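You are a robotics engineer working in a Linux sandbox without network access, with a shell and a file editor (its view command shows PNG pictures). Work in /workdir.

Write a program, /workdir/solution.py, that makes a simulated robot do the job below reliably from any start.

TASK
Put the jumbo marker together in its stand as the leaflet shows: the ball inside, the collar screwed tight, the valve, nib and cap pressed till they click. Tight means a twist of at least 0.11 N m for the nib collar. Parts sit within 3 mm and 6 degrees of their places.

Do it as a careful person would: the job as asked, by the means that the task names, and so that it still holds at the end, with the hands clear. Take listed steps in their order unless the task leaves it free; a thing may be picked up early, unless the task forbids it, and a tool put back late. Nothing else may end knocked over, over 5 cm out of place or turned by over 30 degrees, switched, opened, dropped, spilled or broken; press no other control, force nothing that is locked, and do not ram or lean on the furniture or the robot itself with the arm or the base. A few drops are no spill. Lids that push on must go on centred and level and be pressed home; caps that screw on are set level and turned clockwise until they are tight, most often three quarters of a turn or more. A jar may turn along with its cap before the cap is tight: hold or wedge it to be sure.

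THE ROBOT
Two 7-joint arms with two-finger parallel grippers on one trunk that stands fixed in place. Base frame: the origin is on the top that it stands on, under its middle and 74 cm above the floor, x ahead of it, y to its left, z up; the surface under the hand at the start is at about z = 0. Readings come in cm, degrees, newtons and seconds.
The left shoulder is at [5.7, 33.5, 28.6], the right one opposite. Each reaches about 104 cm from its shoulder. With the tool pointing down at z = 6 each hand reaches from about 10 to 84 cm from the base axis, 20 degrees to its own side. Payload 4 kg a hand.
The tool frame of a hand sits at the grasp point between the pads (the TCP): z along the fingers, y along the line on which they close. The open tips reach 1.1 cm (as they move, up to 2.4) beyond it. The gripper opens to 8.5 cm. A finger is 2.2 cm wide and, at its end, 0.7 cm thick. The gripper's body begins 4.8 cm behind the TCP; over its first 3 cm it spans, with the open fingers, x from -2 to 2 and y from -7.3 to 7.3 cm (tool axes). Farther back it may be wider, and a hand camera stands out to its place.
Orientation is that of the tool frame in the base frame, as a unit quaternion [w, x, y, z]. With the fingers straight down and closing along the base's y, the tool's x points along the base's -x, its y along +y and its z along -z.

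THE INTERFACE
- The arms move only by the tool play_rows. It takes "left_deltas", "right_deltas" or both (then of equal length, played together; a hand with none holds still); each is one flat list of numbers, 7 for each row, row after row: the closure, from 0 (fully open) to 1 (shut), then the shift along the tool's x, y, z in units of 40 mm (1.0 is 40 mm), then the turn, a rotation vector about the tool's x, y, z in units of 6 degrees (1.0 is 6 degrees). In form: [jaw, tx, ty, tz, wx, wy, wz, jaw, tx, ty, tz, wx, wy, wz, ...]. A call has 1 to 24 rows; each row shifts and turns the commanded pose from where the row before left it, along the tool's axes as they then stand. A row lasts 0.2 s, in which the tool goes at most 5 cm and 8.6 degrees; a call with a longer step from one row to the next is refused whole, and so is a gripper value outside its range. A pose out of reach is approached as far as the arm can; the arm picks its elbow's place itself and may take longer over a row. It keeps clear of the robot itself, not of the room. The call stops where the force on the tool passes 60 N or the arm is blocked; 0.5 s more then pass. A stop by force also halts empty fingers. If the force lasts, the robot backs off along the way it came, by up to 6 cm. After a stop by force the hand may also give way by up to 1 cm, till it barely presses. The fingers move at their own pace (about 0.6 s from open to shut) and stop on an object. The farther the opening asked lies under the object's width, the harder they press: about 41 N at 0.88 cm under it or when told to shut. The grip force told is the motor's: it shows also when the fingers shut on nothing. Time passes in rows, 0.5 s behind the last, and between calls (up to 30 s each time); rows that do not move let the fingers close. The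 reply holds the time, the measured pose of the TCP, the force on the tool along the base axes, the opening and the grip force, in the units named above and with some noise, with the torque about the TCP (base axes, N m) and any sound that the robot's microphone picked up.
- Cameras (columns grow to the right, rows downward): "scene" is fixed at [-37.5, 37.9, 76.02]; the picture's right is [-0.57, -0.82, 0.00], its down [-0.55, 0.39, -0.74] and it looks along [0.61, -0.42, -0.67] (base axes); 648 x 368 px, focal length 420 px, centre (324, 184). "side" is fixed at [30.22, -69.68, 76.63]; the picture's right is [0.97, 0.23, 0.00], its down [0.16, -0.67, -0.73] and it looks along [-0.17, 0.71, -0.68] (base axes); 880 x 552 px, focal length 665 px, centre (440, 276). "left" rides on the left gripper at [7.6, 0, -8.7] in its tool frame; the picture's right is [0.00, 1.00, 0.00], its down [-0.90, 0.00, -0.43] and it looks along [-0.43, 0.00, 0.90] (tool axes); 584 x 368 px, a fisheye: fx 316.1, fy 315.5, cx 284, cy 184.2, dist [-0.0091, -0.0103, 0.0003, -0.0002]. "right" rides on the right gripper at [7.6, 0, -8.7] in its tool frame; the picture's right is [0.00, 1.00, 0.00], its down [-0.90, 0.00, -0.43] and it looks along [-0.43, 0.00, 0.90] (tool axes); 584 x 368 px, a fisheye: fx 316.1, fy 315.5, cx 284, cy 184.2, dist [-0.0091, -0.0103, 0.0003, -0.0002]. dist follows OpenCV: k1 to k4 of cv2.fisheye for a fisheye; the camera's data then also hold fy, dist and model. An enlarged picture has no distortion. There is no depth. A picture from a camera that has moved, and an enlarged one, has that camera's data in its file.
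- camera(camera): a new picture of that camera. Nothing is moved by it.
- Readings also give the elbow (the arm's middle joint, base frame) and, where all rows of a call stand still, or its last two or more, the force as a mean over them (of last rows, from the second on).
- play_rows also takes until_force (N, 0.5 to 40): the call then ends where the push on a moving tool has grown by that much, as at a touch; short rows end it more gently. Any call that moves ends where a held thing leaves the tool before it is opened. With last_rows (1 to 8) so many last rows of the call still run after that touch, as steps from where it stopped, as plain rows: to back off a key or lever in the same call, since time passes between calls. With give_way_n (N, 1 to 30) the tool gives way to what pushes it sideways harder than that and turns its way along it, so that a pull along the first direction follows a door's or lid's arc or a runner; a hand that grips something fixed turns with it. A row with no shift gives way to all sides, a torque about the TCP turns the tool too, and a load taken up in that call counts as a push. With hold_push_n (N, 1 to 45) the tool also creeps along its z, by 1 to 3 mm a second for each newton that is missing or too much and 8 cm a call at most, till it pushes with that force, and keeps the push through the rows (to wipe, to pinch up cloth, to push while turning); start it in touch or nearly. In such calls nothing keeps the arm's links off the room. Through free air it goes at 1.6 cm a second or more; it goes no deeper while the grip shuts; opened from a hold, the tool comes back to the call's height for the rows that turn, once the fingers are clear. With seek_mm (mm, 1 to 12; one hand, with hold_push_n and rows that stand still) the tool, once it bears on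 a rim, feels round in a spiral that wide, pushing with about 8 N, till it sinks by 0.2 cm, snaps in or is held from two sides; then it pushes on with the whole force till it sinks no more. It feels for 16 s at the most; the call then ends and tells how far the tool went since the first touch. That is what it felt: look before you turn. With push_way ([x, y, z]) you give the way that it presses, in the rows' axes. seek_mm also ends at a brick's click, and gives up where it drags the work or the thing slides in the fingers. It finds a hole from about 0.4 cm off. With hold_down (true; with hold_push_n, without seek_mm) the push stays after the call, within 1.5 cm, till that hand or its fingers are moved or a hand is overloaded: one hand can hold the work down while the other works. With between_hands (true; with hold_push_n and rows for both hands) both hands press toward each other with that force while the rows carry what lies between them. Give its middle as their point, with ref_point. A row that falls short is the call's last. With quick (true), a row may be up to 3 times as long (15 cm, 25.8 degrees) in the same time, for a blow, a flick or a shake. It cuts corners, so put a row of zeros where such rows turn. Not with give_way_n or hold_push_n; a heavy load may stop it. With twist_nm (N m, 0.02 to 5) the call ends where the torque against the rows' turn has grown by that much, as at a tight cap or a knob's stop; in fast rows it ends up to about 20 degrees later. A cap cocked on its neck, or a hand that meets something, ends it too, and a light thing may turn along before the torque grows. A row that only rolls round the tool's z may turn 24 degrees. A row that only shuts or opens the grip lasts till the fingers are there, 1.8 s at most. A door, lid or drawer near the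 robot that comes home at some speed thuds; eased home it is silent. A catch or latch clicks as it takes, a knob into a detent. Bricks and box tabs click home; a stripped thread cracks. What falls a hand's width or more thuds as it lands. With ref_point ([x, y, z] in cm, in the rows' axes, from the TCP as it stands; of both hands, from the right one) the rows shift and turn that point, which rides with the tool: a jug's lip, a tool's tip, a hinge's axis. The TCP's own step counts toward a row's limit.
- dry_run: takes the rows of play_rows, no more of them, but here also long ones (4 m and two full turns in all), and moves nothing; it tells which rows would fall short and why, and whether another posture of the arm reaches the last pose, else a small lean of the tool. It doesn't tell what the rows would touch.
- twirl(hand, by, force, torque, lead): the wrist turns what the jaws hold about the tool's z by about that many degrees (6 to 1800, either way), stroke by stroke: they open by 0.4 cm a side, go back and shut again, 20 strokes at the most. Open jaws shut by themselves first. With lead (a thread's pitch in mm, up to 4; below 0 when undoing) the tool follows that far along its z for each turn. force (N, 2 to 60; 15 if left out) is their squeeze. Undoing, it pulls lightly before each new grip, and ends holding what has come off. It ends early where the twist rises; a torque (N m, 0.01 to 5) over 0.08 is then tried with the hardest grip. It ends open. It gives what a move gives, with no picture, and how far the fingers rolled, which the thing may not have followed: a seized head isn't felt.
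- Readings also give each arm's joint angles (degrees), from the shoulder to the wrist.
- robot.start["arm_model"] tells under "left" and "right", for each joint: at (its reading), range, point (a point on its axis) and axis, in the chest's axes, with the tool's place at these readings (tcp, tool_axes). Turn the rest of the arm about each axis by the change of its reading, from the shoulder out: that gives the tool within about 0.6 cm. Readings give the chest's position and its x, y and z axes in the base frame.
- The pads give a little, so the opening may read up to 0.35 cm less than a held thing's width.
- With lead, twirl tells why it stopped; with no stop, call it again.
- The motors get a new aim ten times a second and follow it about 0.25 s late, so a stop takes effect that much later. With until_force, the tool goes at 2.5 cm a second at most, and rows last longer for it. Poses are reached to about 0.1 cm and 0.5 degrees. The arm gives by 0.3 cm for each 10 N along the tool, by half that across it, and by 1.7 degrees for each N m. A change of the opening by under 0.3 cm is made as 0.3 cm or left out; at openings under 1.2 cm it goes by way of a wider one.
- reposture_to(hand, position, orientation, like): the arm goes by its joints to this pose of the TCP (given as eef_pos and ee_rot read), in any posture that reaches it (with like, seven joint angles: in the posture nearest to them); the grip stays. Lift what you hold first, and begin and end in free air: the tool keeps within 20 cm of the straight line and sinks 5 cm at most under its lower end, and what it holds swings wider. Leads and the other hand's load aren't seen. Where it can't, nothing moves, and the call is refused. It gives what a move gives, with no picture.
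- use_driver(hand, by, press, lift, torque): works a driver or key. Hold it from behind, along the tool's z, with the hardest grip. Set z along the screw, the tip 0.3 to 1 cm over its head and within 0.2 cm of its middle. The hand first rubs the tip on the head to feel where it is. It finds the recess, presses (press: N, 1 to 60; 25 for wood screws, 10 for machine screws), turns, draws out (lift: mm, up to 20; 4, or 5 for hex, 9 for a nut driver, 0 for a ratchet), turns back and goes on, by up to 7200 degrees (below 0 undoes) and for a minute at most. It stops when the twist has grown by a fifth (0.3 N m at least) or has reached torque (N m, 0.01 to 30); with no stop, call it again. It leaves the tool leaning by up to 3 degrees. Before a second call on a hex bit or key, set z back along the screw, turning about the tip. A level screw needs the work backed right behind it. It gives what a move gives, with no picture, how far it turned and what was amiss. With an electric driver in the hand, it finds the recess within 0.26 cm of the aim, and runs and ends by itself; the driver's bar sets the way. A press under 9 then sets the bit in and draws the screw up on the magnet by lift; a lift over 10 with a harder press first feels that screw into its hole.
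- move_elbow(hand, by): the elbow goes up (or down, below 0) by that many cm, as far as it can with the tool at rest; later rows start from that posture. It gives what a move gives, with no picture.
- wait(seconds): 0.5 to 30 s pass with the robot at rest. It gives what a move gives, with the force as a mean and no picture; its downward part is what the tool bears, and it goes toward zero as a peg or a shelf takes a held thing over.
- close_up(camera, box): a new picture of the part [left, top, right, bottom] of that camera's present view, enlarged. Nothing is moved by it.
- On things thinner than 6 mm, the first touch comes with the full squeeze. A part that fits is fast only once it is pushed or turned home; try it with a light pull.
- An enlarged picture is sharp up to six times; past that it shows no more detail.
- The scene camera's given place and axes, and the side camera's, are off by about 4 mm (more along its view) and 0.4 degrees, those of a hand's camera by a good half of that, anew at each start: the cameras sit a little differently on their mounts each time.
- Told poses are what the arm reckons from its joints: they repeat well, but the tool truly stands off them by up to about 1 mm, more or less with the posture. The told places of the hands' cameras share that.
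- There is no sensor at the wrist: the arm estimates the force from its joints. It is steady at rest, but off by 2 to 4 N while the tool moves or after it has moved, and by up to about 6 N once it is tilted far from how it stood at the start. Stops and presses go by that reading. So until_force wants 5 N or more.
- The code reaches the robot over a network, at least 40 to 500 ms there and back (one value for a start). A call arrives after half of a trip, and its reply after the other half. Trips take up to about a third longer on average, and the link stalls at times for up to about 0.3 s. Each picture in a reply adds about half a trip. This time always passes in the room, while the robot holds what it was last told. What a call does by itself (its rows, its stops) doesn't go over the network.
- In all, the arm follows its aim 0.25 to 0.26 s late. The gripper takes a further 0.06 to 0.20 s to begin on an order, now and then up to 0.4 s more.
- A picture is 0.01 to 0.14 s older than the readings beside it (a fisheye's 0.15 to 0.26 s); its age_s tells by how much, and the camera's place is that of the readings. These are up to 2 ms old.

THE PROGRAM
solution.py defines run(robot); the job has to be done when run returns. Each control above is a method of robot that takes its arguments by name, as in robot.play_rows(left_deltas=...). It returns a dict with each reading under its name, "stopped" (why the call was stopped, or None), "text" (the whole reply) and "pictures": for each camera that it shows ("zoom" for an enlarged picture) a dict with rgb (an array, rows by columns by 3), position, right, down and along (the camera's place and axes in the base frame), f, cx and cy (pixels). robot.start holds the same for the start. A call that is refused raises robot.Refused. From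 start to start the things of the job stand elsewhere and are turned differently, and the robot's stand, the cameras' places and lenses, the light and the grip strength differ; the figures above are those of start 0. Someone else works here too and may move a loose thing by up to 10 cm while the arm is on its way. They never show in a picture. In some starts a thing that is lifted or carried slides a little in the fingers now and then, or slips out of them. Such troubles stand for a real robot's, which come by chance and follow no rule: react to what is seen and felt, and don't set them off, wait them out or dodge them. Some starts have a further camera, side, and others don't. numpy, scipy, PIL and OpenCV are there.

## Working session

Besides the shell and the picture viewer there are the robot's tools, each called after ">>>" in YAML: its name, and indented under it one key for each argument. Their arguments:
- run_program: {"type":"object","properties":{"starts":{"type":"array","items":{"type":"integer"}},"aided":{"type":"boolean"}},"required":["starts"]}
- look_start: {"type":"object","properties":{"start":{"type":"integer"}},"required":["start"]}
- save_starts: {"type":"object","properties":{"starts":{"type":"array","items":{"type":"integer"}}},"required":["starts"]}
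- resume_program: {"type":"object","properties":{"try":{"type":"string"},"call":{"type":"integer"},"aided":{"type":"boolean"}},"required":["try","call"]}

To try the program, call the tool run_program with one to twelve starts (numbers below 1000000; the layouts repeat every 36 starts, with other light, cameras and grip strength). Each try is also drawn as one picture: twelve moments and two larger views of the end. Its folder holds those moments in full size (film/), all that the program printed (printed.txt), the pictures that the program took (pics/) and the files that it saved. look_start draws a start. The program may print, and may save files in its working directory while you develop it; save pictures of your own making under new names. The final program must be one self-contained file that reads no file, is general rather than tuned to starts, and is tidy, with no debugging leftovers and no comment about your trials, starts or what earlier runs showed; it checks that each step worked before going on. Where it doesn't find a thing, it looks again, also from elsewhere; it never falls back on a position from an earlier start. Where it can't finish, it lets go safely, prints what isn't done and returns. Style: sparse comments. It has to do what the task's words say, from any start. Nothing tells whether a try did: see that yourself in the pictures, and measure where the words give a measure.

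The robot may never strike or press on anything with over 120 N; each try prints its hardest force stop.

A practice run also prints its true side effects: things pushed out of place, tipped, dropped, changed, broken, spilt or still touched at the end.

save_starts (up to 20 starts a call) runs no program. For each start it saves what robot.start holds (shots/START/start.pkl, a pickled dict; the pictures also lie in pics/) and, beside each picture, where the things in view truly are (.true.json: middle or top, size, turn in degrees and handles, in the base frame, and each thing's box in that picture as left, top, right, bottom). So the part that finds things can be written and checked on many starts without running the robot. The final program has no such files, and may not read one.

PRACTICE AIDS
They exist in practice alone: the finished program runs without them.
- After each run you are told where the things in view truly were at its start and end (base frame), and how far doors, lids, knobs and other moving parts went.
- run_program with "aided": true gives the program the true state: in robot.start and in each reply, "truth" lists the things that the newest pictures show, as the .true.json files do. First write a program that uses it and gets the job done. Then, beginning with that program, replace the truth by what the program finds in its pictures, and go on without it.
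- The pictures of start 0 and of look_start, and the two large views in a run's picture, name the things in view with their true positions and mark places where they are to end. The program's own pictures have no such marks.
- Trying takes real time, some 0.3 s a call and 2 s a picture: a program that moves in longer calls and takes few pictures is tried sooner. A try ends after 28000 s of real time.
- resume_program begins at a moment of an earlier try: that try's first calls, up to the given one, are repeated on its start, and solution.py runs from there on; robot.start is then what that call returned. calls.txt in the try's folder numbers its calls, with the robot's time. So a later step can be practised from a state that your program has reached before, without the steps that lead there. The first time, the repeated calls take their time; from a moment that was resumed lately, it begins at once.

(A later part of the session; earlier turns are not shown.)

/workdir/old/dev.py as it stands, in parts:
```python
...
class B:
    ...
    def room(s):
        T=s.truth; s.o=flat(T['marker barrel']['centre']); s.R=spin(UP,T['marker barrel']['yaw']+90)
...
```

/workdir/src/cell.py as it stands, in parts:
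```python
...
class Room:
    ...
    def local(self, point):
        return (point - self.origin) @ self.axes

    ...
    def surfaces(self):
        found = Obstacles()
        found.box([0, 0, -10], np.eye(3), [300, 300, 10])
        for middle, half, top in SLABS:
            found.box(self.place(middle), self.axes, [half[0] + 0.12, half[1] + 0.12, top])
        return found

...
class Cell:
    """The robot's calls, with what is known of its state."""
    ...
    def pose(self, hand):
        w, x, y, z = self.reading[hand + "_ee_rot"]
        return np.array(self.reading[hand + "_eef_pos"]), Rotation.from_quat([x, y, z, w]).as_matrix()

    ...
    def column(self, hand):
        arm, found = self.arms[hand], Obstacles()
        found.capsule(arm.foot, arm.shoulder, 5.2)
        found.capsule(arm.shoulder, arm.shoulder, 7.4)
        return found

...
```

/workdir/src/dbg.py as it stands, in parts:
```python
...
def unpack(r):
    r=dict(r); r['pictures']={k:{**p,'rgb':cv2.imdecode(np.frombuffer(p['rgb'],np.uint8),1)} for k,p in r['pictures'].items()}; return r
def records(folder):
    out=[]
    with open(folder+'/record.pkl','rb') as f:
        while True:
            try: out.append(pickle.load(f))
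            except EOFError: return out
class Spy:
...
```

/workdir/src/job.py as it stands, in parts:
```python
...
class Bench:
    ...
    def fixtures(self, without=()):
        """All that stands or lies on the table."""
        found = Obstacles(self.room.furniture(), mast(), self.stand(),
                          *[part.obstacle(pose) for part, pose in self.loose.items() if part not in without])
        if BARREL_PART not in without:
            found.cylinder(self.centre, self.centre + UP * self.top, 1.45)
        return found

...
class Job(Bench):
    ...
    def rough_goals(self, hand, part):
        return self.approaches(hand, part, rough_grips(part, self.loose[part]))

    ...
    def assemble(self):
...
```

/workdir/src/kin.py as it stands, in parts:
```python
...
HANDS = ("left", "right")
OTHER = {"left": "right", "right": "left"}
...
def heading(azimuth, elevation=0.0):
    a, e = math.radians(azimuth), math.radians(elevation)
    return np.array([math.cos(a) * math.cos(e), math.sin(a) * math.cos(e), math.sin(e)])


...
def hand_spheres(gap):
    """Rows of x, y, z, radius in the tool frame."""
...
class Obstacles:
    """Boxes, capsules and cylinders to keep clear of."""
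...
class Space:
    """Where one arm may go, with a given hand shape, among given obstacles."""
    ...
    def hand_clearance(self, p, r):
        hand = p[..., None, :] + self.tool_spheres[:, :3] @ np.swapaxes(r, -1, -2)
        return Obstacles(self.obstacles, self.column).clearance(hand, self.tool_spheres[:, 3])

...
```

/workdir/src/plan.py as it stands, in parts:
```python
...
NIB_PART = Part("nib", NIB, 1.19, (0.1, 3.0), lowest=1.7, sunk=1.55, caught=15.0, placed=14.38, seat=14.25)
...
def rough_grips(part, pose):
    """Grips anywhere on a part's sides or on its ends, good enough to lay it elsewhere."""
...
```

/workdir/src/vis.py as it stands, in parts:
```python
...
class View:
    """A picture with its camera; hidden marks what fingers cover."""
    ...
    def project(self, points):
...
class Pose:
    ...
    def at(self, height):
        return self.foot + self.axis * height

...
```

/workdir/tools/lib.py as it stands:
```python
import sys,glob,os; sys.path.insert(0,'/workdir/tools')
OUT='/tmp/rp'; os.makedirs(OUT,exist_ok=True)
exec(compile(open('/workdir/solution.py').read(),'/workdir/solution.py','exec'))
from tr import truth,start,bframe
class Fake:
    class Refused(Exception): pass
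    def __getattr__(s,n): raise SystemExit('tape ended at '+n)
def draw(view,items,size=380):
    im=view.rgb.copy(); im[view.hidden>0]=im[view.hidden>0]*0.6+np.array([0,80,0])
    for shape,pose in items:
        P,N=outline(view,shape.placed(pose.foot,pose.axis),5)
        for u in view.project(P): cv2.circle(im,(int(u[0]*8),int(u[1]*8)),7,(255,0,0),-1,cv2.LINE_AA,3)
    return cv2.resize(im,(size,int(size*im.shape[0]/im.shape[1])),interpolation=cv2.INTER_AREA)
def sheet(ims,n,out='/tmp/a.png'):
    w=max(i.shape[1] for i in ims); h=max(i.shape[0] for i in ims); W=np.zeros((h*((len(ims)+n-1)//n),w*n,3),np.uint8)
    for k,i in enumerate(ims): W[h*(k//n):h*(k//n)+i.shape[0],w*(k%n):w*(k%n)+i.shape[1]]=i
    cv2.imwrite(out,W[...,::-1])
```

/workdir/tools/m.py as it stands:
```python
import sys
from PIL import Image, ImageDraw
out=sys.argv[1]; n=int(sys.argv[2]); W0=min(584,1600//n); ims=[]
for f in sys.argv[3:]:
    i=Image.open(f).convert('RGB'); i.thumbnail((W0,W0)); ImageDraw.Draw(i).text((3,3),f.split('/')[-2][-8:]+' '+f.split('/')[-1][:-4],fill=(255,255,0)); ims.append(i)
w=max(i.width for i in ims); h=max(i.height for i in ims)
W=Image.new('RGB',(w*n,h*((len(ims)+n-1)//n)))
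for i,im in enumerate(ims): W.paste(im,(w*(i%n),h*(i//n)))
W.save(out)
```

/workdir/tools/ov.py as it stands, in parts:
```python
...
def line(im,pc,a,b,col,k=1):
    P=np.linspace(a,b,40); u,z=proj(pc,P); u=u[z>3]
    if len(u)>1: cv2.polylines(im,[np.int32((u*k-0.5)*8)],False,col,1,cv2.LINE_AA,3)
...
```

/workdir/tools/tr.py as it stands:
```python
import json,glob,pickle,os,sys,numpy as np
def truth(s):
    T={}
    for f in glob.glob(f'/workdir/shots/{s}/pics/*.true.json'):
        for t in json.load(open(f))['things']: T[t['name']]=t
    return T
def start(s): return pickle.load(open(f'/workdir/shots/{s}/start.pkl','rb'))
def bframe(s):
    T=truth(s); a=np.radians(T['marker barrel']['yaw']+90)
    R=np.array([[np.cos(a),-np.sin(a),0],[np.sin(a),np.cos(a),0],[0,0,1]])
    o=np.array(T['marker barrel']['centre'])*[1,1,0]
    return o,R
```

View /tmp/a.png

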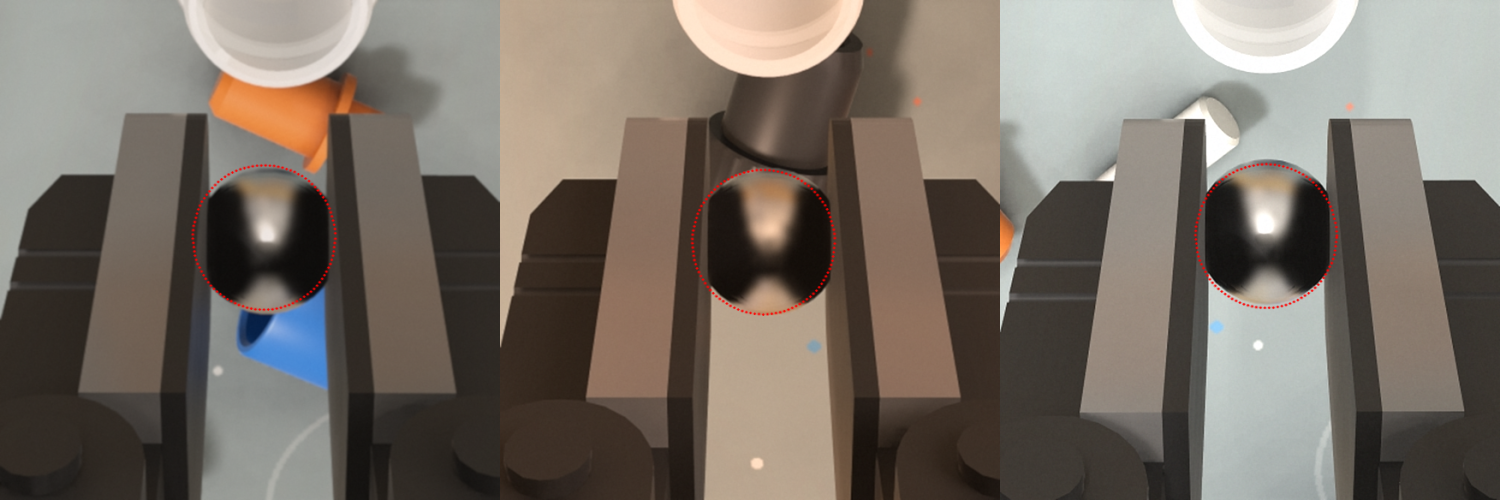

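```bash
cd /workdir && cat > tools/sc.py <<'EOF'
import cv2,numpy as np
def scatter(sets,xl,yl,W=600,H=420):
    im=np.full((H,W,3),255,np.uint8); X=np.concatenate([s[0] for s in sets]); Y=np.concatenate([s[1] for s in sets])
    x0,x1,y0,y1=X.min()-2,X.max()+2,Y.min()-2,Y.max()+2
    P=lambda x,y:(int(40+(x-x0)/(x1-x0)*(W-50)),int(H-30-(y-y0)/(y1-y0)*(H-40)))
    for v in range(-200,200,10 if x1-x0<130 else 20):
        if x0<v<x1: cv2.line(im,P(v,y0),P(v,y1),(220,)*3); cv2.putText(im,str(v),(P(v,y0)[0]-10,H-15),0,.35,(0,0,0))
    for v in range(-200,200,10 if y1-y0<130 else 20):
        if y0<v<y1: cv2.line(im,P(x0,v),P(x1,v),(220,)*3); cv2.putText(im,str(v),(2,P(x0,v)[1]),0,.35,(0,0,0))
    for x,y,c,r in sets:
        for a,b in zip(x,y): cv2.circle(im,P(a,b),r,c,-1)
    cv2.putText(im,xl+' / '+yl,(50,14),0,.5,(0,0,0)); return im
EOF
cat > /tmp/a.py <<'EOF'
import pickle,numpy as np
exec(open('/workdir/tools/sc.py').read())
rows=pickle.load(open('/tmp/rows.pkl','rb'))
dev=np.array([r[0] for r in rows]); el=np.array([r[5] for r in rows],float); wr=np.array([r[6] for r in rows],float); tcp=np.array([r[7] for r in rows],float); q=np.array([r[4] for r in rows])
sh=np.array([5.7,33.5,28.6]); line=wr-sh; line/=np.linalg.norm(line,axis=1)[:,None]
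e=el-sh; e-=line*(e*line).sum(1)[:,None]; up=np.array([0,0,1.])-line*line[:,2:]; 
sw=np.degrees(np.arccos(np.clip((e*up).sum(1)/np.linalg.norm(e,axis=1)/np.linalg.norm(up,axis=1),-1,1)))
ims=[scatter([(x[m],y[m],c,r) for m,c,r in((dev<=3,(0,170,0),2),((dev>3)&(dev<99),(0,0,255),3),(dev==99,(0,0,0),3))],xl,yl) for x,y,xl,yl in [(el[:,0],sw,'elbow x','swivel'),(wr[:,2],tcp[:,2]-wr[:,2],'wrist z','tcp-wrist z'),(el[:,0],el[:,2],'el x','el z'),(wr[:,0],wr[:,2],'wr x','wr z')]]
cv2.imwrite('/tmp/a.png',np.vstack([np.hstack(ims[:2]),np.hstack(ims[2:])]))
EOF
python3 /tmp/a.py
```

```text
(no output)
```

View /tmp/a.png

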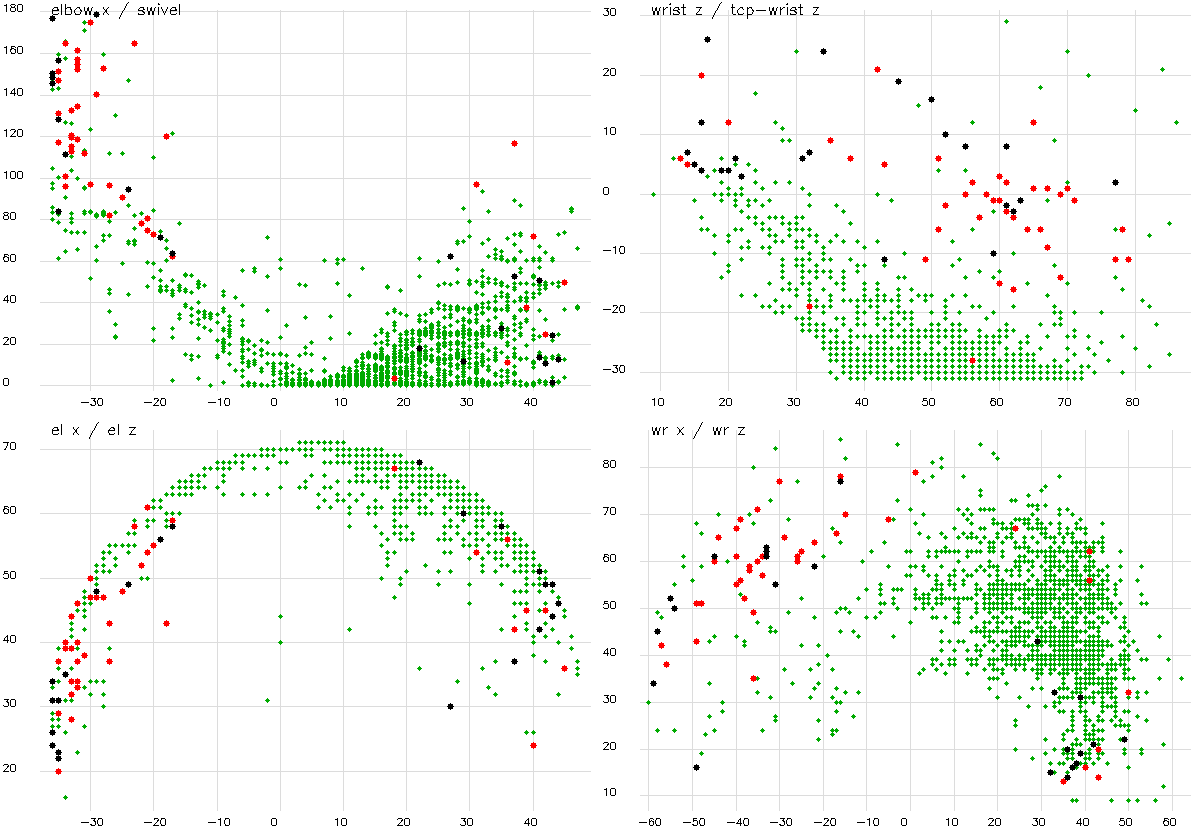

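```bash
cd /workdir && grep -n -A14 'inspect nib' runs/026_start150/log.txt | grep -v travel | head -34 | cut -c1-250; echo; grep -n -A14 'inspect nib' runs/026_start151/log.txt | grep -v travel | head -30 | cut -c1-250
```

```text
128:inspect nib [18.86 16.29  1.8 ] [0.28 0.96 0.  ] 0.95 0.67 ('nib', [18.9, 16.3, 1.8], 'tilt', 90)
129-options nib [('left', []), ('right', [])]
130-options nib [('left', [5.6, 5.8]), ('right', [3.7, 4.3])]
131-  #158 play r t 390.2 [26.66, -40.53, 36.03] F [1.9, -0.7, 0.5] gap 5.12 0.1  
134-grip nib right [18.86 16.29  3.75] axis in tool [0.17 0.98 0.  ] z [ 0.  0. -1.] way [0. 0. 1.] 5.1 2.53
135-glance [ 0.08 -0.05  0.  ] 0.22 0.95
136-  #164 play r t 402.2 [18.97, 16.27, 6.79] F [0.2, 0.0, 2.3] gap 5.12 0.2  
137-  #165 play r t 406.9 [18.93, 16.26, 3.76] F [1.2, -0.3, -0.8] gap 5.12 0.0 {'until_force': 8} 
138-  #166 play r t 408.1 [18.92, 16.26, 3.76] F [1.6, 0.1, -0.6] gap 3.2 33.8  
139-  #167 play r t 409.1 [18.92, 16.27, 3.76] F [1.5, 0.0, -1.0] gap 5.08 0.0  
140-  #168 play r t 411.2 [18.93, 16.26, 8.25] F [1.5, -0.3, -0.7] gap 5.08 0.1  
141-TROUBLE the fingers missed the nib
--
153:inspect nib [18.93 16.39  1.8 ] [0.29 0.96 0.  ] 0.96 0.61 ('nib', [19.0, 16.3, 1.8], 'tilt', 90)
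154-options nib [('left', []), ('right', [])]
155-options nib [('left', [5.5, 6.0]), ('right', [3.9, 4.4])]
156-  #190 play r t 444.2 [26.67, -40.51, 35.95] F [0.5, -0.4, -0.8] gap 5.12 0.0  
159-grip nib right [18.93 16.38  3.75] axis in tool [0.17 0.98 0.  ] z [ 0.  0. -1.] way [0. 0. 1.] 5.1 2.53
160-glance [ 0.11 -0.05  0.  ] 0.22 0.96
161-  #197 play r t 458.5 [19.06, 16.34, 6.75] F [1.9, 0.0, 0.1] gap 5.12 0.0  
162-  #198 play r t 463.1 [19.03, 16.38, 3.76] F [1.4, -2.5, 0.5] gap 5.12 0.0 {'until_force': 8} 
163-  #199 play r t 464.8 [19.05, 16.39, 3.84] F [2.1, -2.0, 1.6] gap 3.25 34.2  
164-  #200 play r t 465.9 [19.04, 16.33, 3.73] F [0.4, -2.3, 0.6] gap 5.08 0.0  
165-  #201 play r t 467.9 [19.08, 16.31, 8.3] F [0.3, -0.9, 0.1] gap 5.08 0.3  
166-TROUBLE the fingers missed the nib
--
177:inspect nib [19.06 16.43  1.8 ] [0.3  0.95 0.  ] 0.96 0.65 ('nib', [19.1, 16.4, 1.8], 'tilt', 90)
178-options nib [('left', []), ('right', [])]
179-options nib [('left', [5.4, 5.7]), ('right', [3.8, 4.5])]
180-  #223 play r t 509.6 [14.95, -16.3, 31.78] F [2.1, -2.3, 1.5] gap 5.08 0.1  
183-grip nib right [19.06 16.42  3.75] axis in tool [0.17 0.98 0.  ] z [ 0.  0. -1.] way [0. 0. 1.] 5.1 2.53
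184-glance [0.07 0.01 0.  ] 0.2 0.97
185-  #229 play r t 521.4 [19.14, 16.46, 6.77] F [1.6, -0.5, 1.4] gap 5.08 0.0  
186-  #230 play r t 526.0 [19.17, 16.44, 3.8] F [1.8, -0.7, 0.2] gap 5.08 0.1 {'until_force': 8} 

125:inspect nib [ 13.21 -12.25   1.8 ] [-0.08  1.    0.  ] 0.97 0.82 ('nib', [13.3, -12.2, 1.8], 'tilt', 90)
126-options nib [('left', []), ('right', [])]
127-options nib [('left', [2.8, 2.9]), ('right', [5.6, 5.6])]
128-  #153 play l t 399.1 [26.69, 25.45, 35.98] F [-0.1, -0.8, -0.7] gap 5.07 0.0  
131-grip nib left [ 13.21 -12.25   3.75] axis in tool [-0. -1.  0.] z [ 0.  0. -1.] way [0. 0. 1.] 5.1 1.43
132-glance [-0.01 -0.06  0.  ] 0.15 0.96
133-  #162 play l t 417.0 [13.19, -12.31, 6.74] F [0.6, -0.4, -0.6] gap 5.07 0.0  
134-  #163 play l t 421.7 [13.19, -12.28, 3.74] F [1.5, -0.5, 1.3] gap 5.07 0.1 {'until_force': 8} 
135-  #164 play l t 423.4 [13.18, -12.35, 3.82] F [1.3, 0.0, 4.1] gap 3.11 34.3  
136-  #165 play l t 424.8 [13.2, -12.34, 3.71] F [0.8, -0.1, 0.7] gap 5.11 0.1  
137-  #166 play l t 426.9 [13.24, -12.33, 8.26] F [0.1, -1.5, -0.2] gap 5.11 0.0  
138-TROUBLE the fingers missed the nib
--
149:inspect nib [ 13.21 -12.3    1.8 ] [-0.08  1.    0.  ] 0.97 0.83 ('nib', [13.3, -12.3, 1.8], 'tilt', 90)
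150-options nib [('left', []), ('right', [])]
151-options nib [('left', [3.1, 3.2]), ('right', [5.6, 5.6])]
152-  #186 play l t 468.9 [26.68, 25.46, 35.96] F [0.1, -0.7, 0.6] gap 2.59 0.1  
155-grip nib left [ 13.33 -13.82   3.84] axis in tool [ 1. -0.  0.] z [ 0.  0. -1.] way [0. 0. 1.] 2.6 1.62
156-glance [0.05 0.01 0.  ] 0.17 0.97
157-  #193 play l t 484.1 [13.35, -13.76, 6.85] F [-0.6, -1.3, 0.1] gap 2.59 0.1  
158-  #194 play l t 489.0 [13.38, -13.81, 3.9] F [-0.5, -1.1, 0.4] gap 2.59 0.0 {'until_force': 8} 
159-  #195 play l t 490.3 [13.37, -13.81, 3.89] F [-0.6, -1.0, 0.6] gap 1.0 35.4  
160-  #196 play l t 492.4 [13.39, -13.81, 8.39] F [-0.4, -1.1, 0.2] gap 1.0 35.9  
162-  #201 play l t 504.4 [38.08, -6.56, 5.09] F [-0.4, -0.9, 1.3] gap 1.0 35.7  
163-  #202 play l t 507.7 [38.05, -6.55, 3.83] F [0.4, -1.1, 1.3] gap 1.0 36.1 {'until_force': 8} 
--
169:inspect nib [36.47 -5.55  1.8 ] [-0.86  0.51  0.01] 0.97 0.83 ('nib', [36.5, -5.6, 1.8], 'tilt', 90)
170-options nib [('left', [5.1, 5.8]), ('right', [3.1, 3.3])]
171-  #214 play r t 537.5 [34.57, -6.36, 13.66] F [0.8, -0.9, -0.3] gap 2.63 0.0  
173-grip nib right [35.64 -5.07  3.75] axis in tool [-1.  0.  0.] z [-0.  0. -1.] way [0. 0. 1.] 2.59 1.54
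```

```bash
cd /workdir && grep -n -A6 'inspect nib' runs/026_start169/log.txt | grep -v travel | head -8 | cut -c1-250; ls runs/026_start169/ | grep -E 'i_nib|survey' | head; python3 tools/m.py /tmp/a.png 3 $(ls runs/026_start169/v*i_nib* | head -2) $(ls runs/026_start169/v*survey* | head -1)
```

```text
150:inspect nib [11.39 27.18  0.6 ] [-0.15 -0.99 -0.  ] 0.91 0.63 ('nib', [11.4, 27.2, 0.6], 'tilt', 90)
151-options nib [('left', []), ('right', [])]
152-options nib [('left', []), ('right', [])]
153-TROUBLE the nib cannot be reached
155-  #191 play r t 439.7 [21.57, -0.92, 10.87] F [1.8, 1.1, 1.8] gap 8.5 0.0  
--
163:inspect nib [11.46 27.17  0.6 ] [-0.15 -0.99  0.  ] 0.92 0.48 ('nib', [11.4, 27.2, 0.6], 'tilt', 90)
164-options nib [('left', []), ('right', [])]
v001_005_survey.jpg
v002_005_survey.jpg
v022_067_survey.jpg
v023_067_survey.jpg
v059_188_i_nib.jpg
v060_188_i_nib.jpg
v061_196_survey.jpg
v062_196_survey.jpg
v069_207_i_nib.jpg
v070_207_i_nib.jpg
```

View /tmp/a.png

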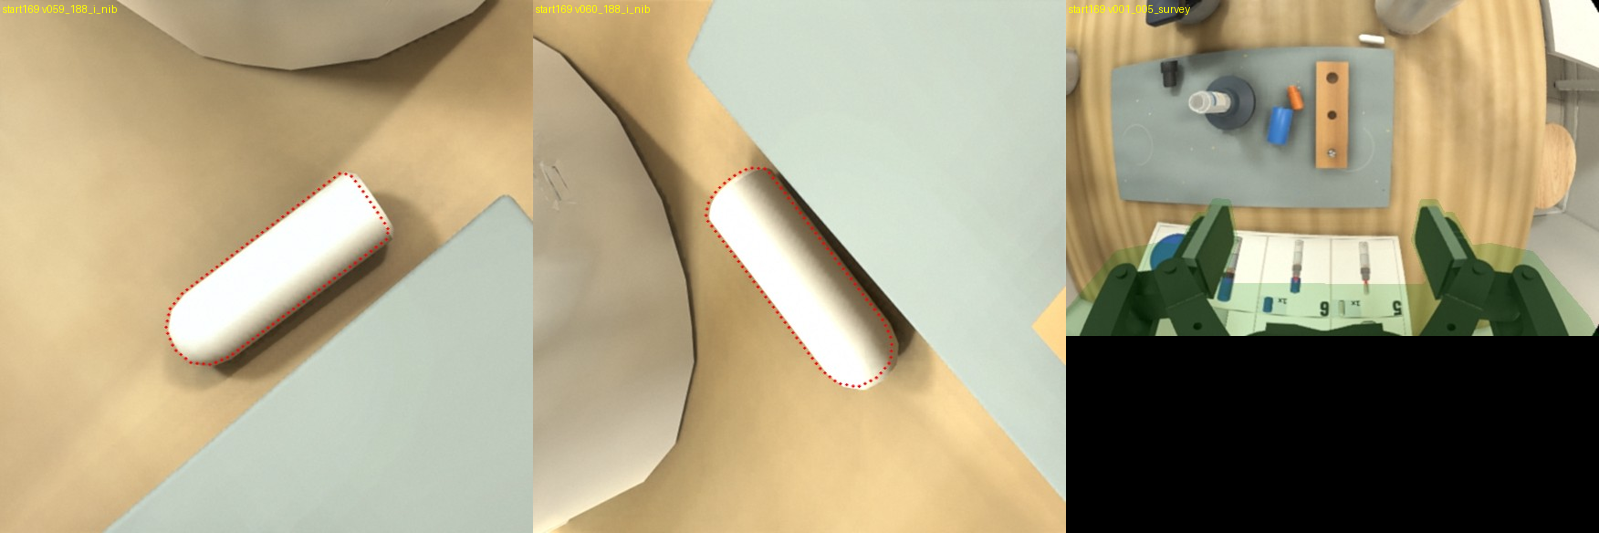

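```bash
cd /workdir && cat tools/planchk.py; cat >> tools/lib.py <<'EOF'
def upto(run,calls):
    """The Job as it stood when the tape ended."""
    import io,contextlib
    spy=Spy(Fake(),records(glob.glob('/workdir/runs/%s*'%run)[0])[:calls+1],False)
    with contextlib.redirect_stdout(io.StringIO()):
        job=Job(spy)
        try: job.assemble()
        except SystemExit as e: why=e
    print(why); return job
EOF
cat > /tmp/a.py <<'EOF'
exec(open('/workdir/tools/lib.py').read())
job=upto('026_start169',188)
pickle.dump((job.room.board,job.room.leaflet,job.centre,{p.name:(q.foot,q.axis) for p,q in job.loose.items()}),open('/tmp/s169.pkl','wb'))
part=NIB_PART; pose=job.loose[part]; print(job.room.board, job.room.local(pose.foot), job.room.local(pose.at(3.65)))
found=rough_grips(part,pose); print(len(found))
for hand in HANDS:
    arm=job.cell.arms[hand]; things=Obstacles(job.fixtures((part,)),job.cell.column(OTHER[hand]))
    for width in sorted({g.note for g in found}):
        G=[g for g in found if g.note==width]; p=np.array([g.p for g in G]); r=np.array([g.r for g in G])
        for spare in (0,0.5):
            sh=hand_spheres(width+spare)
            a=Space(arm,things,sh).hand_clearance(p,r); b=Space(arm,job.room.surfaces(),sh).hand_clearance(p,r)
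            k=np.minimum(a,b).argmax()
            print(hand,width,spare,len(G),(a>0.12).sum(),(b>0.13).sum(),((a>.12)&(b>.13)).sum(),round(a[k],2),round(b[k],2),r[k][:,2])
    print(len(job.rough_goals(hand,part)))
EOF
python3 /tmp/a.py
```

```text
import sys; exec(open('/workdir/tools/lib.py').read())
say=lambda *a:None
for f in sorted(glob.glob('/workdir/runs/024_*/layout.pkl'))[int(sys.argv[1]):int(sys.argv[2])]:
    d=pickle.load(open(f,'rb')); n=int(f.split('start')[1][:3])%36
    class R: start=start(n); Refused=Exception
    j=Job(R); j.room.board=d['board']; j.room.leaflet=d['leaflet']; j.room.origin,j.room.axes=flat(d['board']),spin(UP,d['board'][2]); j.centre=d['centre']
    for p in PARTS[1:]:
        pose=Pose(*d['loose'][p.name]); over=np.vstack(p.shape.placed(pose.foot,pose.axis))[:,2].min()-np.array(LEVELS); pose.foot[2]-=over[abs(over).argmin()]; j.loose[p]=pose
    j.loose[BALL_PART]=BALL.posed(j.room.place([7.2,15,2.9]),UP)
    print('layout',n,d['board'])
    for p in PARTS:
        t=time.time(); out=[]
        for h in HANDS:
            g=j.space(h,p.width+1.4,alone=True).ranked(j.grip_goals(h,p),j.cell.joints(h))
            if g:
                g=g[0]; a=g.r.T@j.loose[p].axis; held=j.loose[p].seen_from(g.note[0].p,g.r)
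                out.append('%s %.1f pitch %.0f side %+.0f z %.2f spare %.1f up %d dep %.2f'%(h[0],g.cost,np.degrees(np.arcsin(-a[2])),np.sign(a[0]),g.r[2,2],g.note[2]-p.width,g.note[1][2]>0.999,0 if not p.piece else 2.4-(held.foot-held.axis*held.foot[0]/(held.axis[0]+1e-9))[2]))
            else: out.append(h[0]+' none')
        if all('none' in o for o in out) or '-v' in sys.argv: print('  %-6s'%p.name,' | '.join(out),'%.1fs'%(time.time()-t))
        if all('none' in o for o in out):
            for h,gs in j.options(p,j.rough_goals):
                g=gs[0]; print('     rough',h,'%.1f'%g.cost,'axis in tool',g.r.T@j.loose[p].axis,'z',g.r[:,2],'w',g.note[0].note,'gap %.1f'%g.note[2],'foot in tool',j.loose[p].seen_from(g.note[0].p,g.r).foot,'%.1fs'%(time.time()-t))
        del j.loose[p]
        if p is COLLAR_PART and '-v' in sys.argv:
            j.top=16.7; tip=2.38; t=time.time(); out=[]
            swept = sweep(j.centre + UP * (COLLAR_PART.seat + 0.4 + tip), 4.2)
            for hand in HANDS:
                for goal in j.reachable(hand, j.from_above(j.top + tip + 3, COLLAR_PART.seat + tip), count=1)[:1]:
                    more = swept, j.cell.body(hand, goal.posture)
                    for hold in j.reachable(OTHER[hand], j.barrel_grips(OTHER[hand], more[:1]), more=more[1:], count=1)[:1]:
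                        out.append('%s %.1f hold %.1f az %.0f z %.2f side %+.0f h %.1f'%(hand,goal.cost,hold.cost,azimuth_of(-hold.r[:,2]),hold.r[2,2],np.sign(hold.r[2,0]),hold.onward[0][0][2]))
            print('  screw ',' | '.join(out),'%.1fs'%(time.time()-t))
        if p.piece: j.top=p.seat+p.shape.length
tape ended at reposture_to
[19.2   5.75 -4.68] [-9.39 22.54  0.6 ] [-9.66 18.9   0.59]
14168
left 1.2 0 9856 2649 0 0 -0.14 -0.14 [ 0.15  0.32 -0.93]
left 1.2 0.5 9856 2415 0 0 -0.14 -0.17 [ 0.15  0.32 -0.93]
left 3.5 0 1232 175 0 0 -0.06 -0.44 [-0.49  0.08 -0.87]
left 3.5 0.5 1232 135 0 0 -0.25 -0.52 [-0.49  0.08 -0.87]
left 3.6 0 1232 181 0 0 -0.12 -0.14 [-0.49  0.08 -0.87]
left 3.6 0.5 1232 155 0 0 -0.3 -0.3 [-0.49  0.08 -0.87]
left 3.7 0 1848 271 0 0 0.15 0.11 [-0.49  0.08 -0.87]
left 3.7 0.5 1848 245 0 0 0.07 0.07 [-0.49  0.08 -0.87]
0
right 1.2 0 9856 2649 0 0 -0.14 -0.11 [ 0.15  0.32 -0.93]
right 1.2 0.5 9856 2415 0 0 -0.14 -0.17 [ 0.15  0.32 -0.93]
right 3.5 0 1232 175 0 0 -0.06 -0.44 [-0.49  0.08 -0.87]
right 3.5 0.5 1232 135 0 0 -0.25 -0.52 [-0.49  0.08 -0.87]
right 3.6 0 1232 181 16 0 -0.12 -0.14 [-0.49  0.08 -0.87]
right 3.6 0.5 1232 155 12 0 -0.3 -0.21 [-0.49  0.08 -0.87]
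right 3.7 0 1848 271 108 0 0.15 0.11 [-0.49  0.08 -0.87]
right 3.7 0.5 1848 245 136 0 0.07 0.09 [-0.49  0.08 -0.87]
0
```

```bash
cd /workdir && cat > /tmp/a.py <<'EOF'
exec(open('/workdir/tools/lib.py').read())
rec=records('/workdir/runs/026_start169')
cell=Cell(Spy(Fake(),rec[:1],False)); foot=cell.arms['left'].foot; print(foot)
ims=[]
for i in range(180,189):
    n,k,r=rec[i]
    if n=='close_up':
        v=View(unpack(r)['pictures']['zoom'],cell.offset[k['camera']]); im=v.rgb.copy()
        for rad,c in((4.4,(0,255,0)),(4.8,(255,0,0)),(5.2,(0,0,255))):
            for u in v.project(foot+np.array([heading(a) for a in range(0,360,2)])*rad): cv2.circle(im,(int(u[0]),int(u[1])),2,c,-1)
        ims.append(im); print(i,v.at)
sheet(ims,2)
rows=pickle.load(open('/tmp/rows.pkl','rb'))
ok=[r for r in rows if r[0]<3]
for k in (8,9,10): print(sorted(r[k] for r in ok)[:12])
EOF
python3 /tmp/a.py; grep -h "out of reach" runs/026_*/log.txt runs/025_*/log.txt | grep -v "^  #.* \[-12" | cut -c1-330 | head
```

```text
[ 5.99 33.01  0.  ]
186 [18.2  27.09 21.12]
188 [24.71 19.4  15.87]
[np.float64(1.1), np.float64(1.2), np.float64(1.2), np.float64(1.3), np.float64(1.4), np.float64(1.5), np.float64(1.6), np.float64(1.6), np.float64(1.8), np.float64(1.8), np.float64(1.9), np.float64(2.0)]
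[np.float64(-3.2), np.float64(-1.9), np.float64(1.7), np.float64(3.0), np.float64(3.1), np.float64(3.2), np.float64(3.3), np.float64(3.4), np.float64(3.4), np.float64(3.4), np.float64(3.4), np.float64(3.4)]
[np.float64(0.9), np.float64(0.9), np.float64(1.1), np.float64(1.1), np.float64(1.5), np.float64(1.6), np.float64(2.0), np.float64(2.0), np.float64(2.2), np.float64(2.3), np.float64(2.3), np.float64(2.3)]
```

View /tmp/a.png

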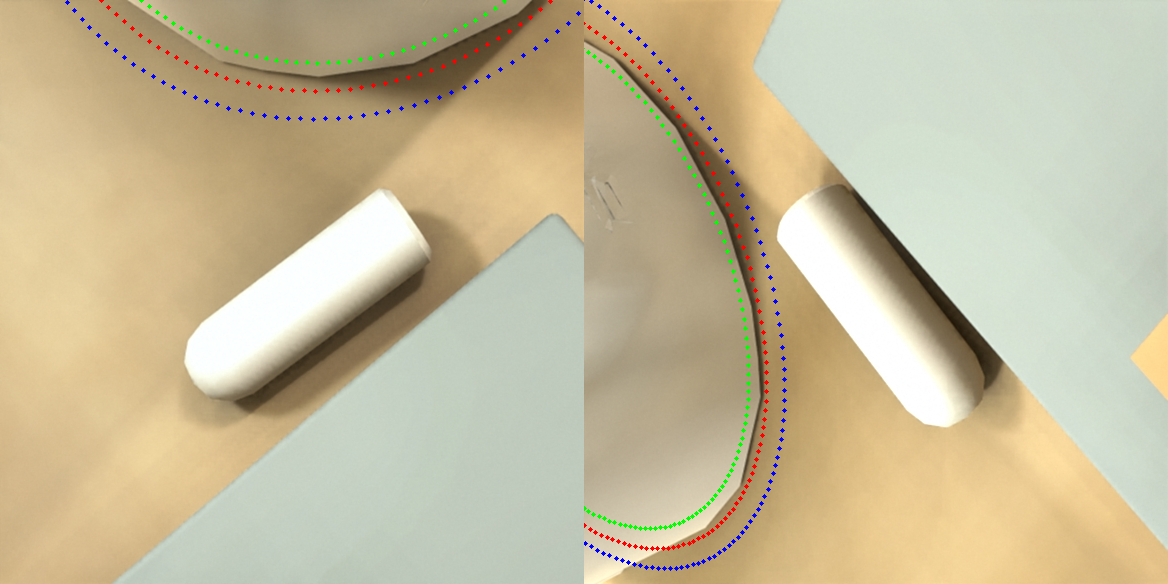

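```bash
cd /workdir && awk '/inspect cap/{f=1} f' runs/026_start172/log.txt | grep -v -E '^  #.*(repo)|^travel' | head -70 | cut -c1-230
```

```text
inspect cap [  9.6  -27.03   1.41] [ 0.51 -0.86  0.  ] 0.89 0.8 ('cap', [9.6, -27.0, 1.4], 'tilt', 90)
options cap [('left', []), ('right', [])]
options cap [('left', [5.7, 7.4]), ('right', [])]
  #304 play l t 727.9 [26.67, 40.52, 36.01] F [1.7, 0.8, 0.8] gap 3.67 0.1  
grip cap left [  8.03 -24.35   3.17] axis in tool [-0.94  0.    0.34] z [ 0.17 -0.3  -0.94] way [0. 0. 1.] 3.7 2.64
glance [0.06 0.01 0.  ] 0.04 0.89
  #311 play l t 742.5 [8.07, -24.41, 6.19] F [2.0, 0.6, 2.4] gap 3.67 0.0  
  #312 play l t 747.3 [8.08, -24.35, 3.14] F [0.2, 1.0, 1.3] gap 3.67 0.0 {'until_force': 8} 
  #313 play l t 749.2 [8.11, -24.38, 3.26] F [1.1, 1.5, 4.4] gap 2.74 40.0  
  #314 play l t 751.4 [8.19, -24.24, 7.59] F [2.1, 2.5, -1.2] gap 2.74 40.4  
  #318 play l t 760.8 [28.65, -7.39, 5.6] F [0.5, 1.5, 0.4] gap 2.74 39.5  
  #319 play l t 764.2 [28.62, -7.41, 4.6] F [-3.4, 2.0, 5.7] gap 2.74 39.8 {'until_force': 8} 
  #320 play l t 766.0 [28.63, -7.37, 4.58] F [-0.7, 1.8, 1.9] gap 3.89 0.0  
  #321 play l t 767.4 [28.74, -7.34, 8.97] F [-0.6, 0.6, 0.6] gap 3.89 0.0  
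inspect cap [31.67 -7.43  2.61] [1.   0.01 0.01] 0.92 0.77 ('cap', [31.7, -7.4, 2.6], 'tilt', 90)
options cap [('left', [2.5, 2.6]), ('right', [3.6, 3.6])]
  #330 play l t 788.4 [26.66, 40.46, 35.98] F [2.0, -0.4, 1.8] gap 4.21 0.0  
grip cap left [32.65 -7.42  4.11] axis in tool [ 0.94  0.   -0.34] z [-0.34 -0.   -0.94] way [0. 0. 1.] 4.2 0.61
glance [-0.    0.04  0.  ] 0.09 0.93
  #336 play l t 804.6 [32.7, -7.46, 7.05] F [0.8, -2.8, 1.6] gap 4.21 0.0  
  #337 play l t 809.4 [32.65, -7.42, 4.14] F [0.2, -1.5, 1.0] gap 4.21 0.0 {'until_force': 8} 
  #338 play l t 810.7 [32.66, -7.43, 4.16] F [0.1, -1.5, 1.0] gap 2.74 39.9  
  #339 play l t 812.9 [32.68, -7.43, 8.69] F [0.9, -1.0, 1.0] gap 2.74 39.5  
TROUBLE the cap slipped out of the fingers
  #343 play l t 823.9 [30.15, -3.16, 9.8] F [1.0, -1.1, 3.0] gap 8.53 0.1  
room [ 21.13  -0.67 -13.92] 0.74 [ 39.31 -13.74  -2.42] 0.4
marker [20.9  -1.35  6.5 ] 0.33 [21.14 -0.62 11.79] 0.73 ('barrel', [21.2, -0.6, 7.4], 'tilt', 0)
witness [ 0.1  -0.44 -0.97] 1.93 0.35
witness [0.39 0.12 0.18] 0.17 0.38
witness [ 0.47 -0.41 -1.07] 1.69 0.36
TROUBLE the cap is not to be seen
room [ 21.13  -0.67 -13.92] 0.74 [ 39.22 -13.83  -2.62] 0.39
marker [21.64  0.63  6.5 ] 0.33 [21.14 -0.6  11.79] 0.75 ('barrel', [21.2, -0.6, 7.4], 'tilt', 0)
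witness [ 0.11 -0.37 -0.92] 1.38 0.36
witness [ 0.14  0.03 -0.01] 0.47 0.4
  #402 play r t 950.4 [30.19, 3.6, 21.82] F [0.5, -0.6, -1.6] gap 0.0 28.8  
  #405 play r t 958.0 [21.12, -0.61, 21.56] F [0.3, 0.2, 1.6] gap 0.0 29.3  
  #406 play r t 959.3 [21.1, -0.6, 21.36] F [0.5, -0.1, 1.8] gap 0.0 29.4  
  #407 play r t 960.7 [21.22, -0.52, 21.16] F [-0.1, -0.6, 2.3] gap 0.0 29.0  
  #408 play r t 962.1 [21.11, -0.59, 20.94] F [-0.1, -0.7, 2.2] gap 0.0 28.9  
  #409 play r t 963.5 [21.15, -0.62, 20.66] F [0.6, -0.7, 1.8] gap 0.0 28.8  
  #410 play r t 964.9 [21.14, -0.63, 20.47] F [0.8, -0.1, 1.8] gap 0.0 29.0  
  #411 play r t 966.2 [21.14, -0.61, 20.29] F [0.9, 0.0, 1.9] gap 0.0 29.0  
  #412 play r t 967.6 [21.1, -0.57, 20.26] F [1.2, -0.3, 6.4] gap 0.0 29.8  
  #413 play r t 969.0 [21.17, -0.49, 20.23] F [0.3, -0.6, 10.6] gap 0.0 30.1  
  #414 play r t 970.3 [21.13, -0.5, 20.22] F [1.0, -0.6, 14.7] gap 0.0 29.9  
pressed cap 13.1 17.82 18.42  ('cap', [41.1, 4.4, 1.4], 'tilt', 90)
  #415 play r t 971.7 [21.11, -0.63, 24.02] F [-1.1, 0.2, -0.5] gap 0.0 29.2  
TROUBLE the cap does not click
  #420 play r t 981.6 [26.65, -40.53, 35.99] F [-0.7, 0.3, 0.3] gap 8.53 0.0  
room [ 21.13  -0.67 -13.92] 0.74 [42.55 -4.67 -8.02] 0.22
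marker [21.64  0.4   6.5 ] 0.33 [21.14 -0.63 11.8 ] 0.74 ('barrel', [21.2, -0.6, 7.4], 'tilt', 0)
witness [ 0.11 -0.4  -0.89] 2.09 0.35
witness [-0.39 -0.21 -0.4 ] 0.51 0.35
witness [ 0.49 -0.37 -1.04] 0.06 0.38
TROUBLE the cap is not to be seen
room [ 21.13  -0.67 -14.2 ] 0.75 [ 39.27 -13.8   -2.46] 0.39
marker [21.64  0.37  6.5 ] 0.34 [21.13 -0.62 11.79] 0.74 ('barrel', [21.2, -0.6, 7.4], 'tilt', 0)
witness [ 0.11 -0.41 -1.01] 3.63 0.3
witness [ 0.15  0.   -0.02] 0.19 0.37
witness [ 0.46 -0.42 -1.07] 1.98 0.28
TROUBLE the cap is not to be seen
room [ 21.13  -0.67 -14.2 ] 0.75 [ 39.88 -13.8   -0.93] 0.39
marker [21.63  0.38  6.5 ] 0.33 [21.12 -0.62 11.79] 0.75 ('barrel', [21.2, -0.6, 7.4], 'tilt', 0)
witness [ 0.11 -0.37 -0.92] 1.85 0.29
witness [ 0.15  0.02 -0.02] 0.66 0.4
witness [ 0.49 -0.4  -1.07] 1.0 0.31
TROUBLE the cap is not to be seen
calls 559 real 1652 cpu 54
```

```bash
cd /workdir && cat > /tmp/a.py <<'EOF'
exec(open('/workdir/tools/lib.py').read())
rec=records('/workdir/runs/026_start172')
for i in range(338,345):
    n,k,r=rec[i]; print(i,n,k.get('like') and np.round(k['like']),r if isinstance(r,str) else [r['time_s'],r['left_eef_pos'],r['left_finger_gap'],[l for l in r['text'].split('\n') if l.startswith(('heard','stopped'))]])
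EOF
python3 /tmp/a.py; ls runs/026_start172/v*survey* | tail -n +3 | head -12; python3 tools/m.py /tmp/a.png 3 $(ls runs/026_start172/v*survey* | tail -n +3 | head -6)
```

```text
338 play_rows None [810.7, [32.66, -7.43, 4.16], 2.74, []]
339 play_rows None [812.9, [32.68, -7.43, 8.69], 2.74, []]
340 reposture_to [ 19.  49. -14.  95. -33.  72.  58.] [817.1, [30.18, -3.14, 9.79], 0.0, ['stopped (left hand): the held thing left the tool; the commanded pose is now the measured one']]
341 reposture_to [  7. -23. -13. 112.  -3.  82. -70.] [819.8, [30.15, -3.16, 9.79], 0.0, []]
342 reposture_to [ -1. -30. -51. 115. -12.  78. -60.] [822.4, [30.15, -3.16, 9.8], 0.0, []]
343 play_rows None [823.9, [30.15, -3.16, 9.8], 8.53, []]
344 reposture_to [ 13.   7. -26. 110. -20.  61.   4.] [826.4, [27.05, 4.06, 27.31], 8.53, []]
runs/026_start172/v087_347_survey.jpg
runs/026_start172/v088_347_survey.jpg
runs/026_start172/v094_363_survey.jpg
runs/026_start172/v095_363_survey.jpg
runs/026_start172/v096_371_survey.jpg
runs/026_start172/v097_371_survey.jpg
runs/026_start172/v098_377_survey.jpg
runs/026_start172/v099_377_survey.jpg
runs/026_start172/v100_384_survey.jpg
runs/026_start172/v101_384_survey.jpg
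runs/026_start172/v102_393_survey.jpg
runs/026_start172/v103_393_survey.jpg
```

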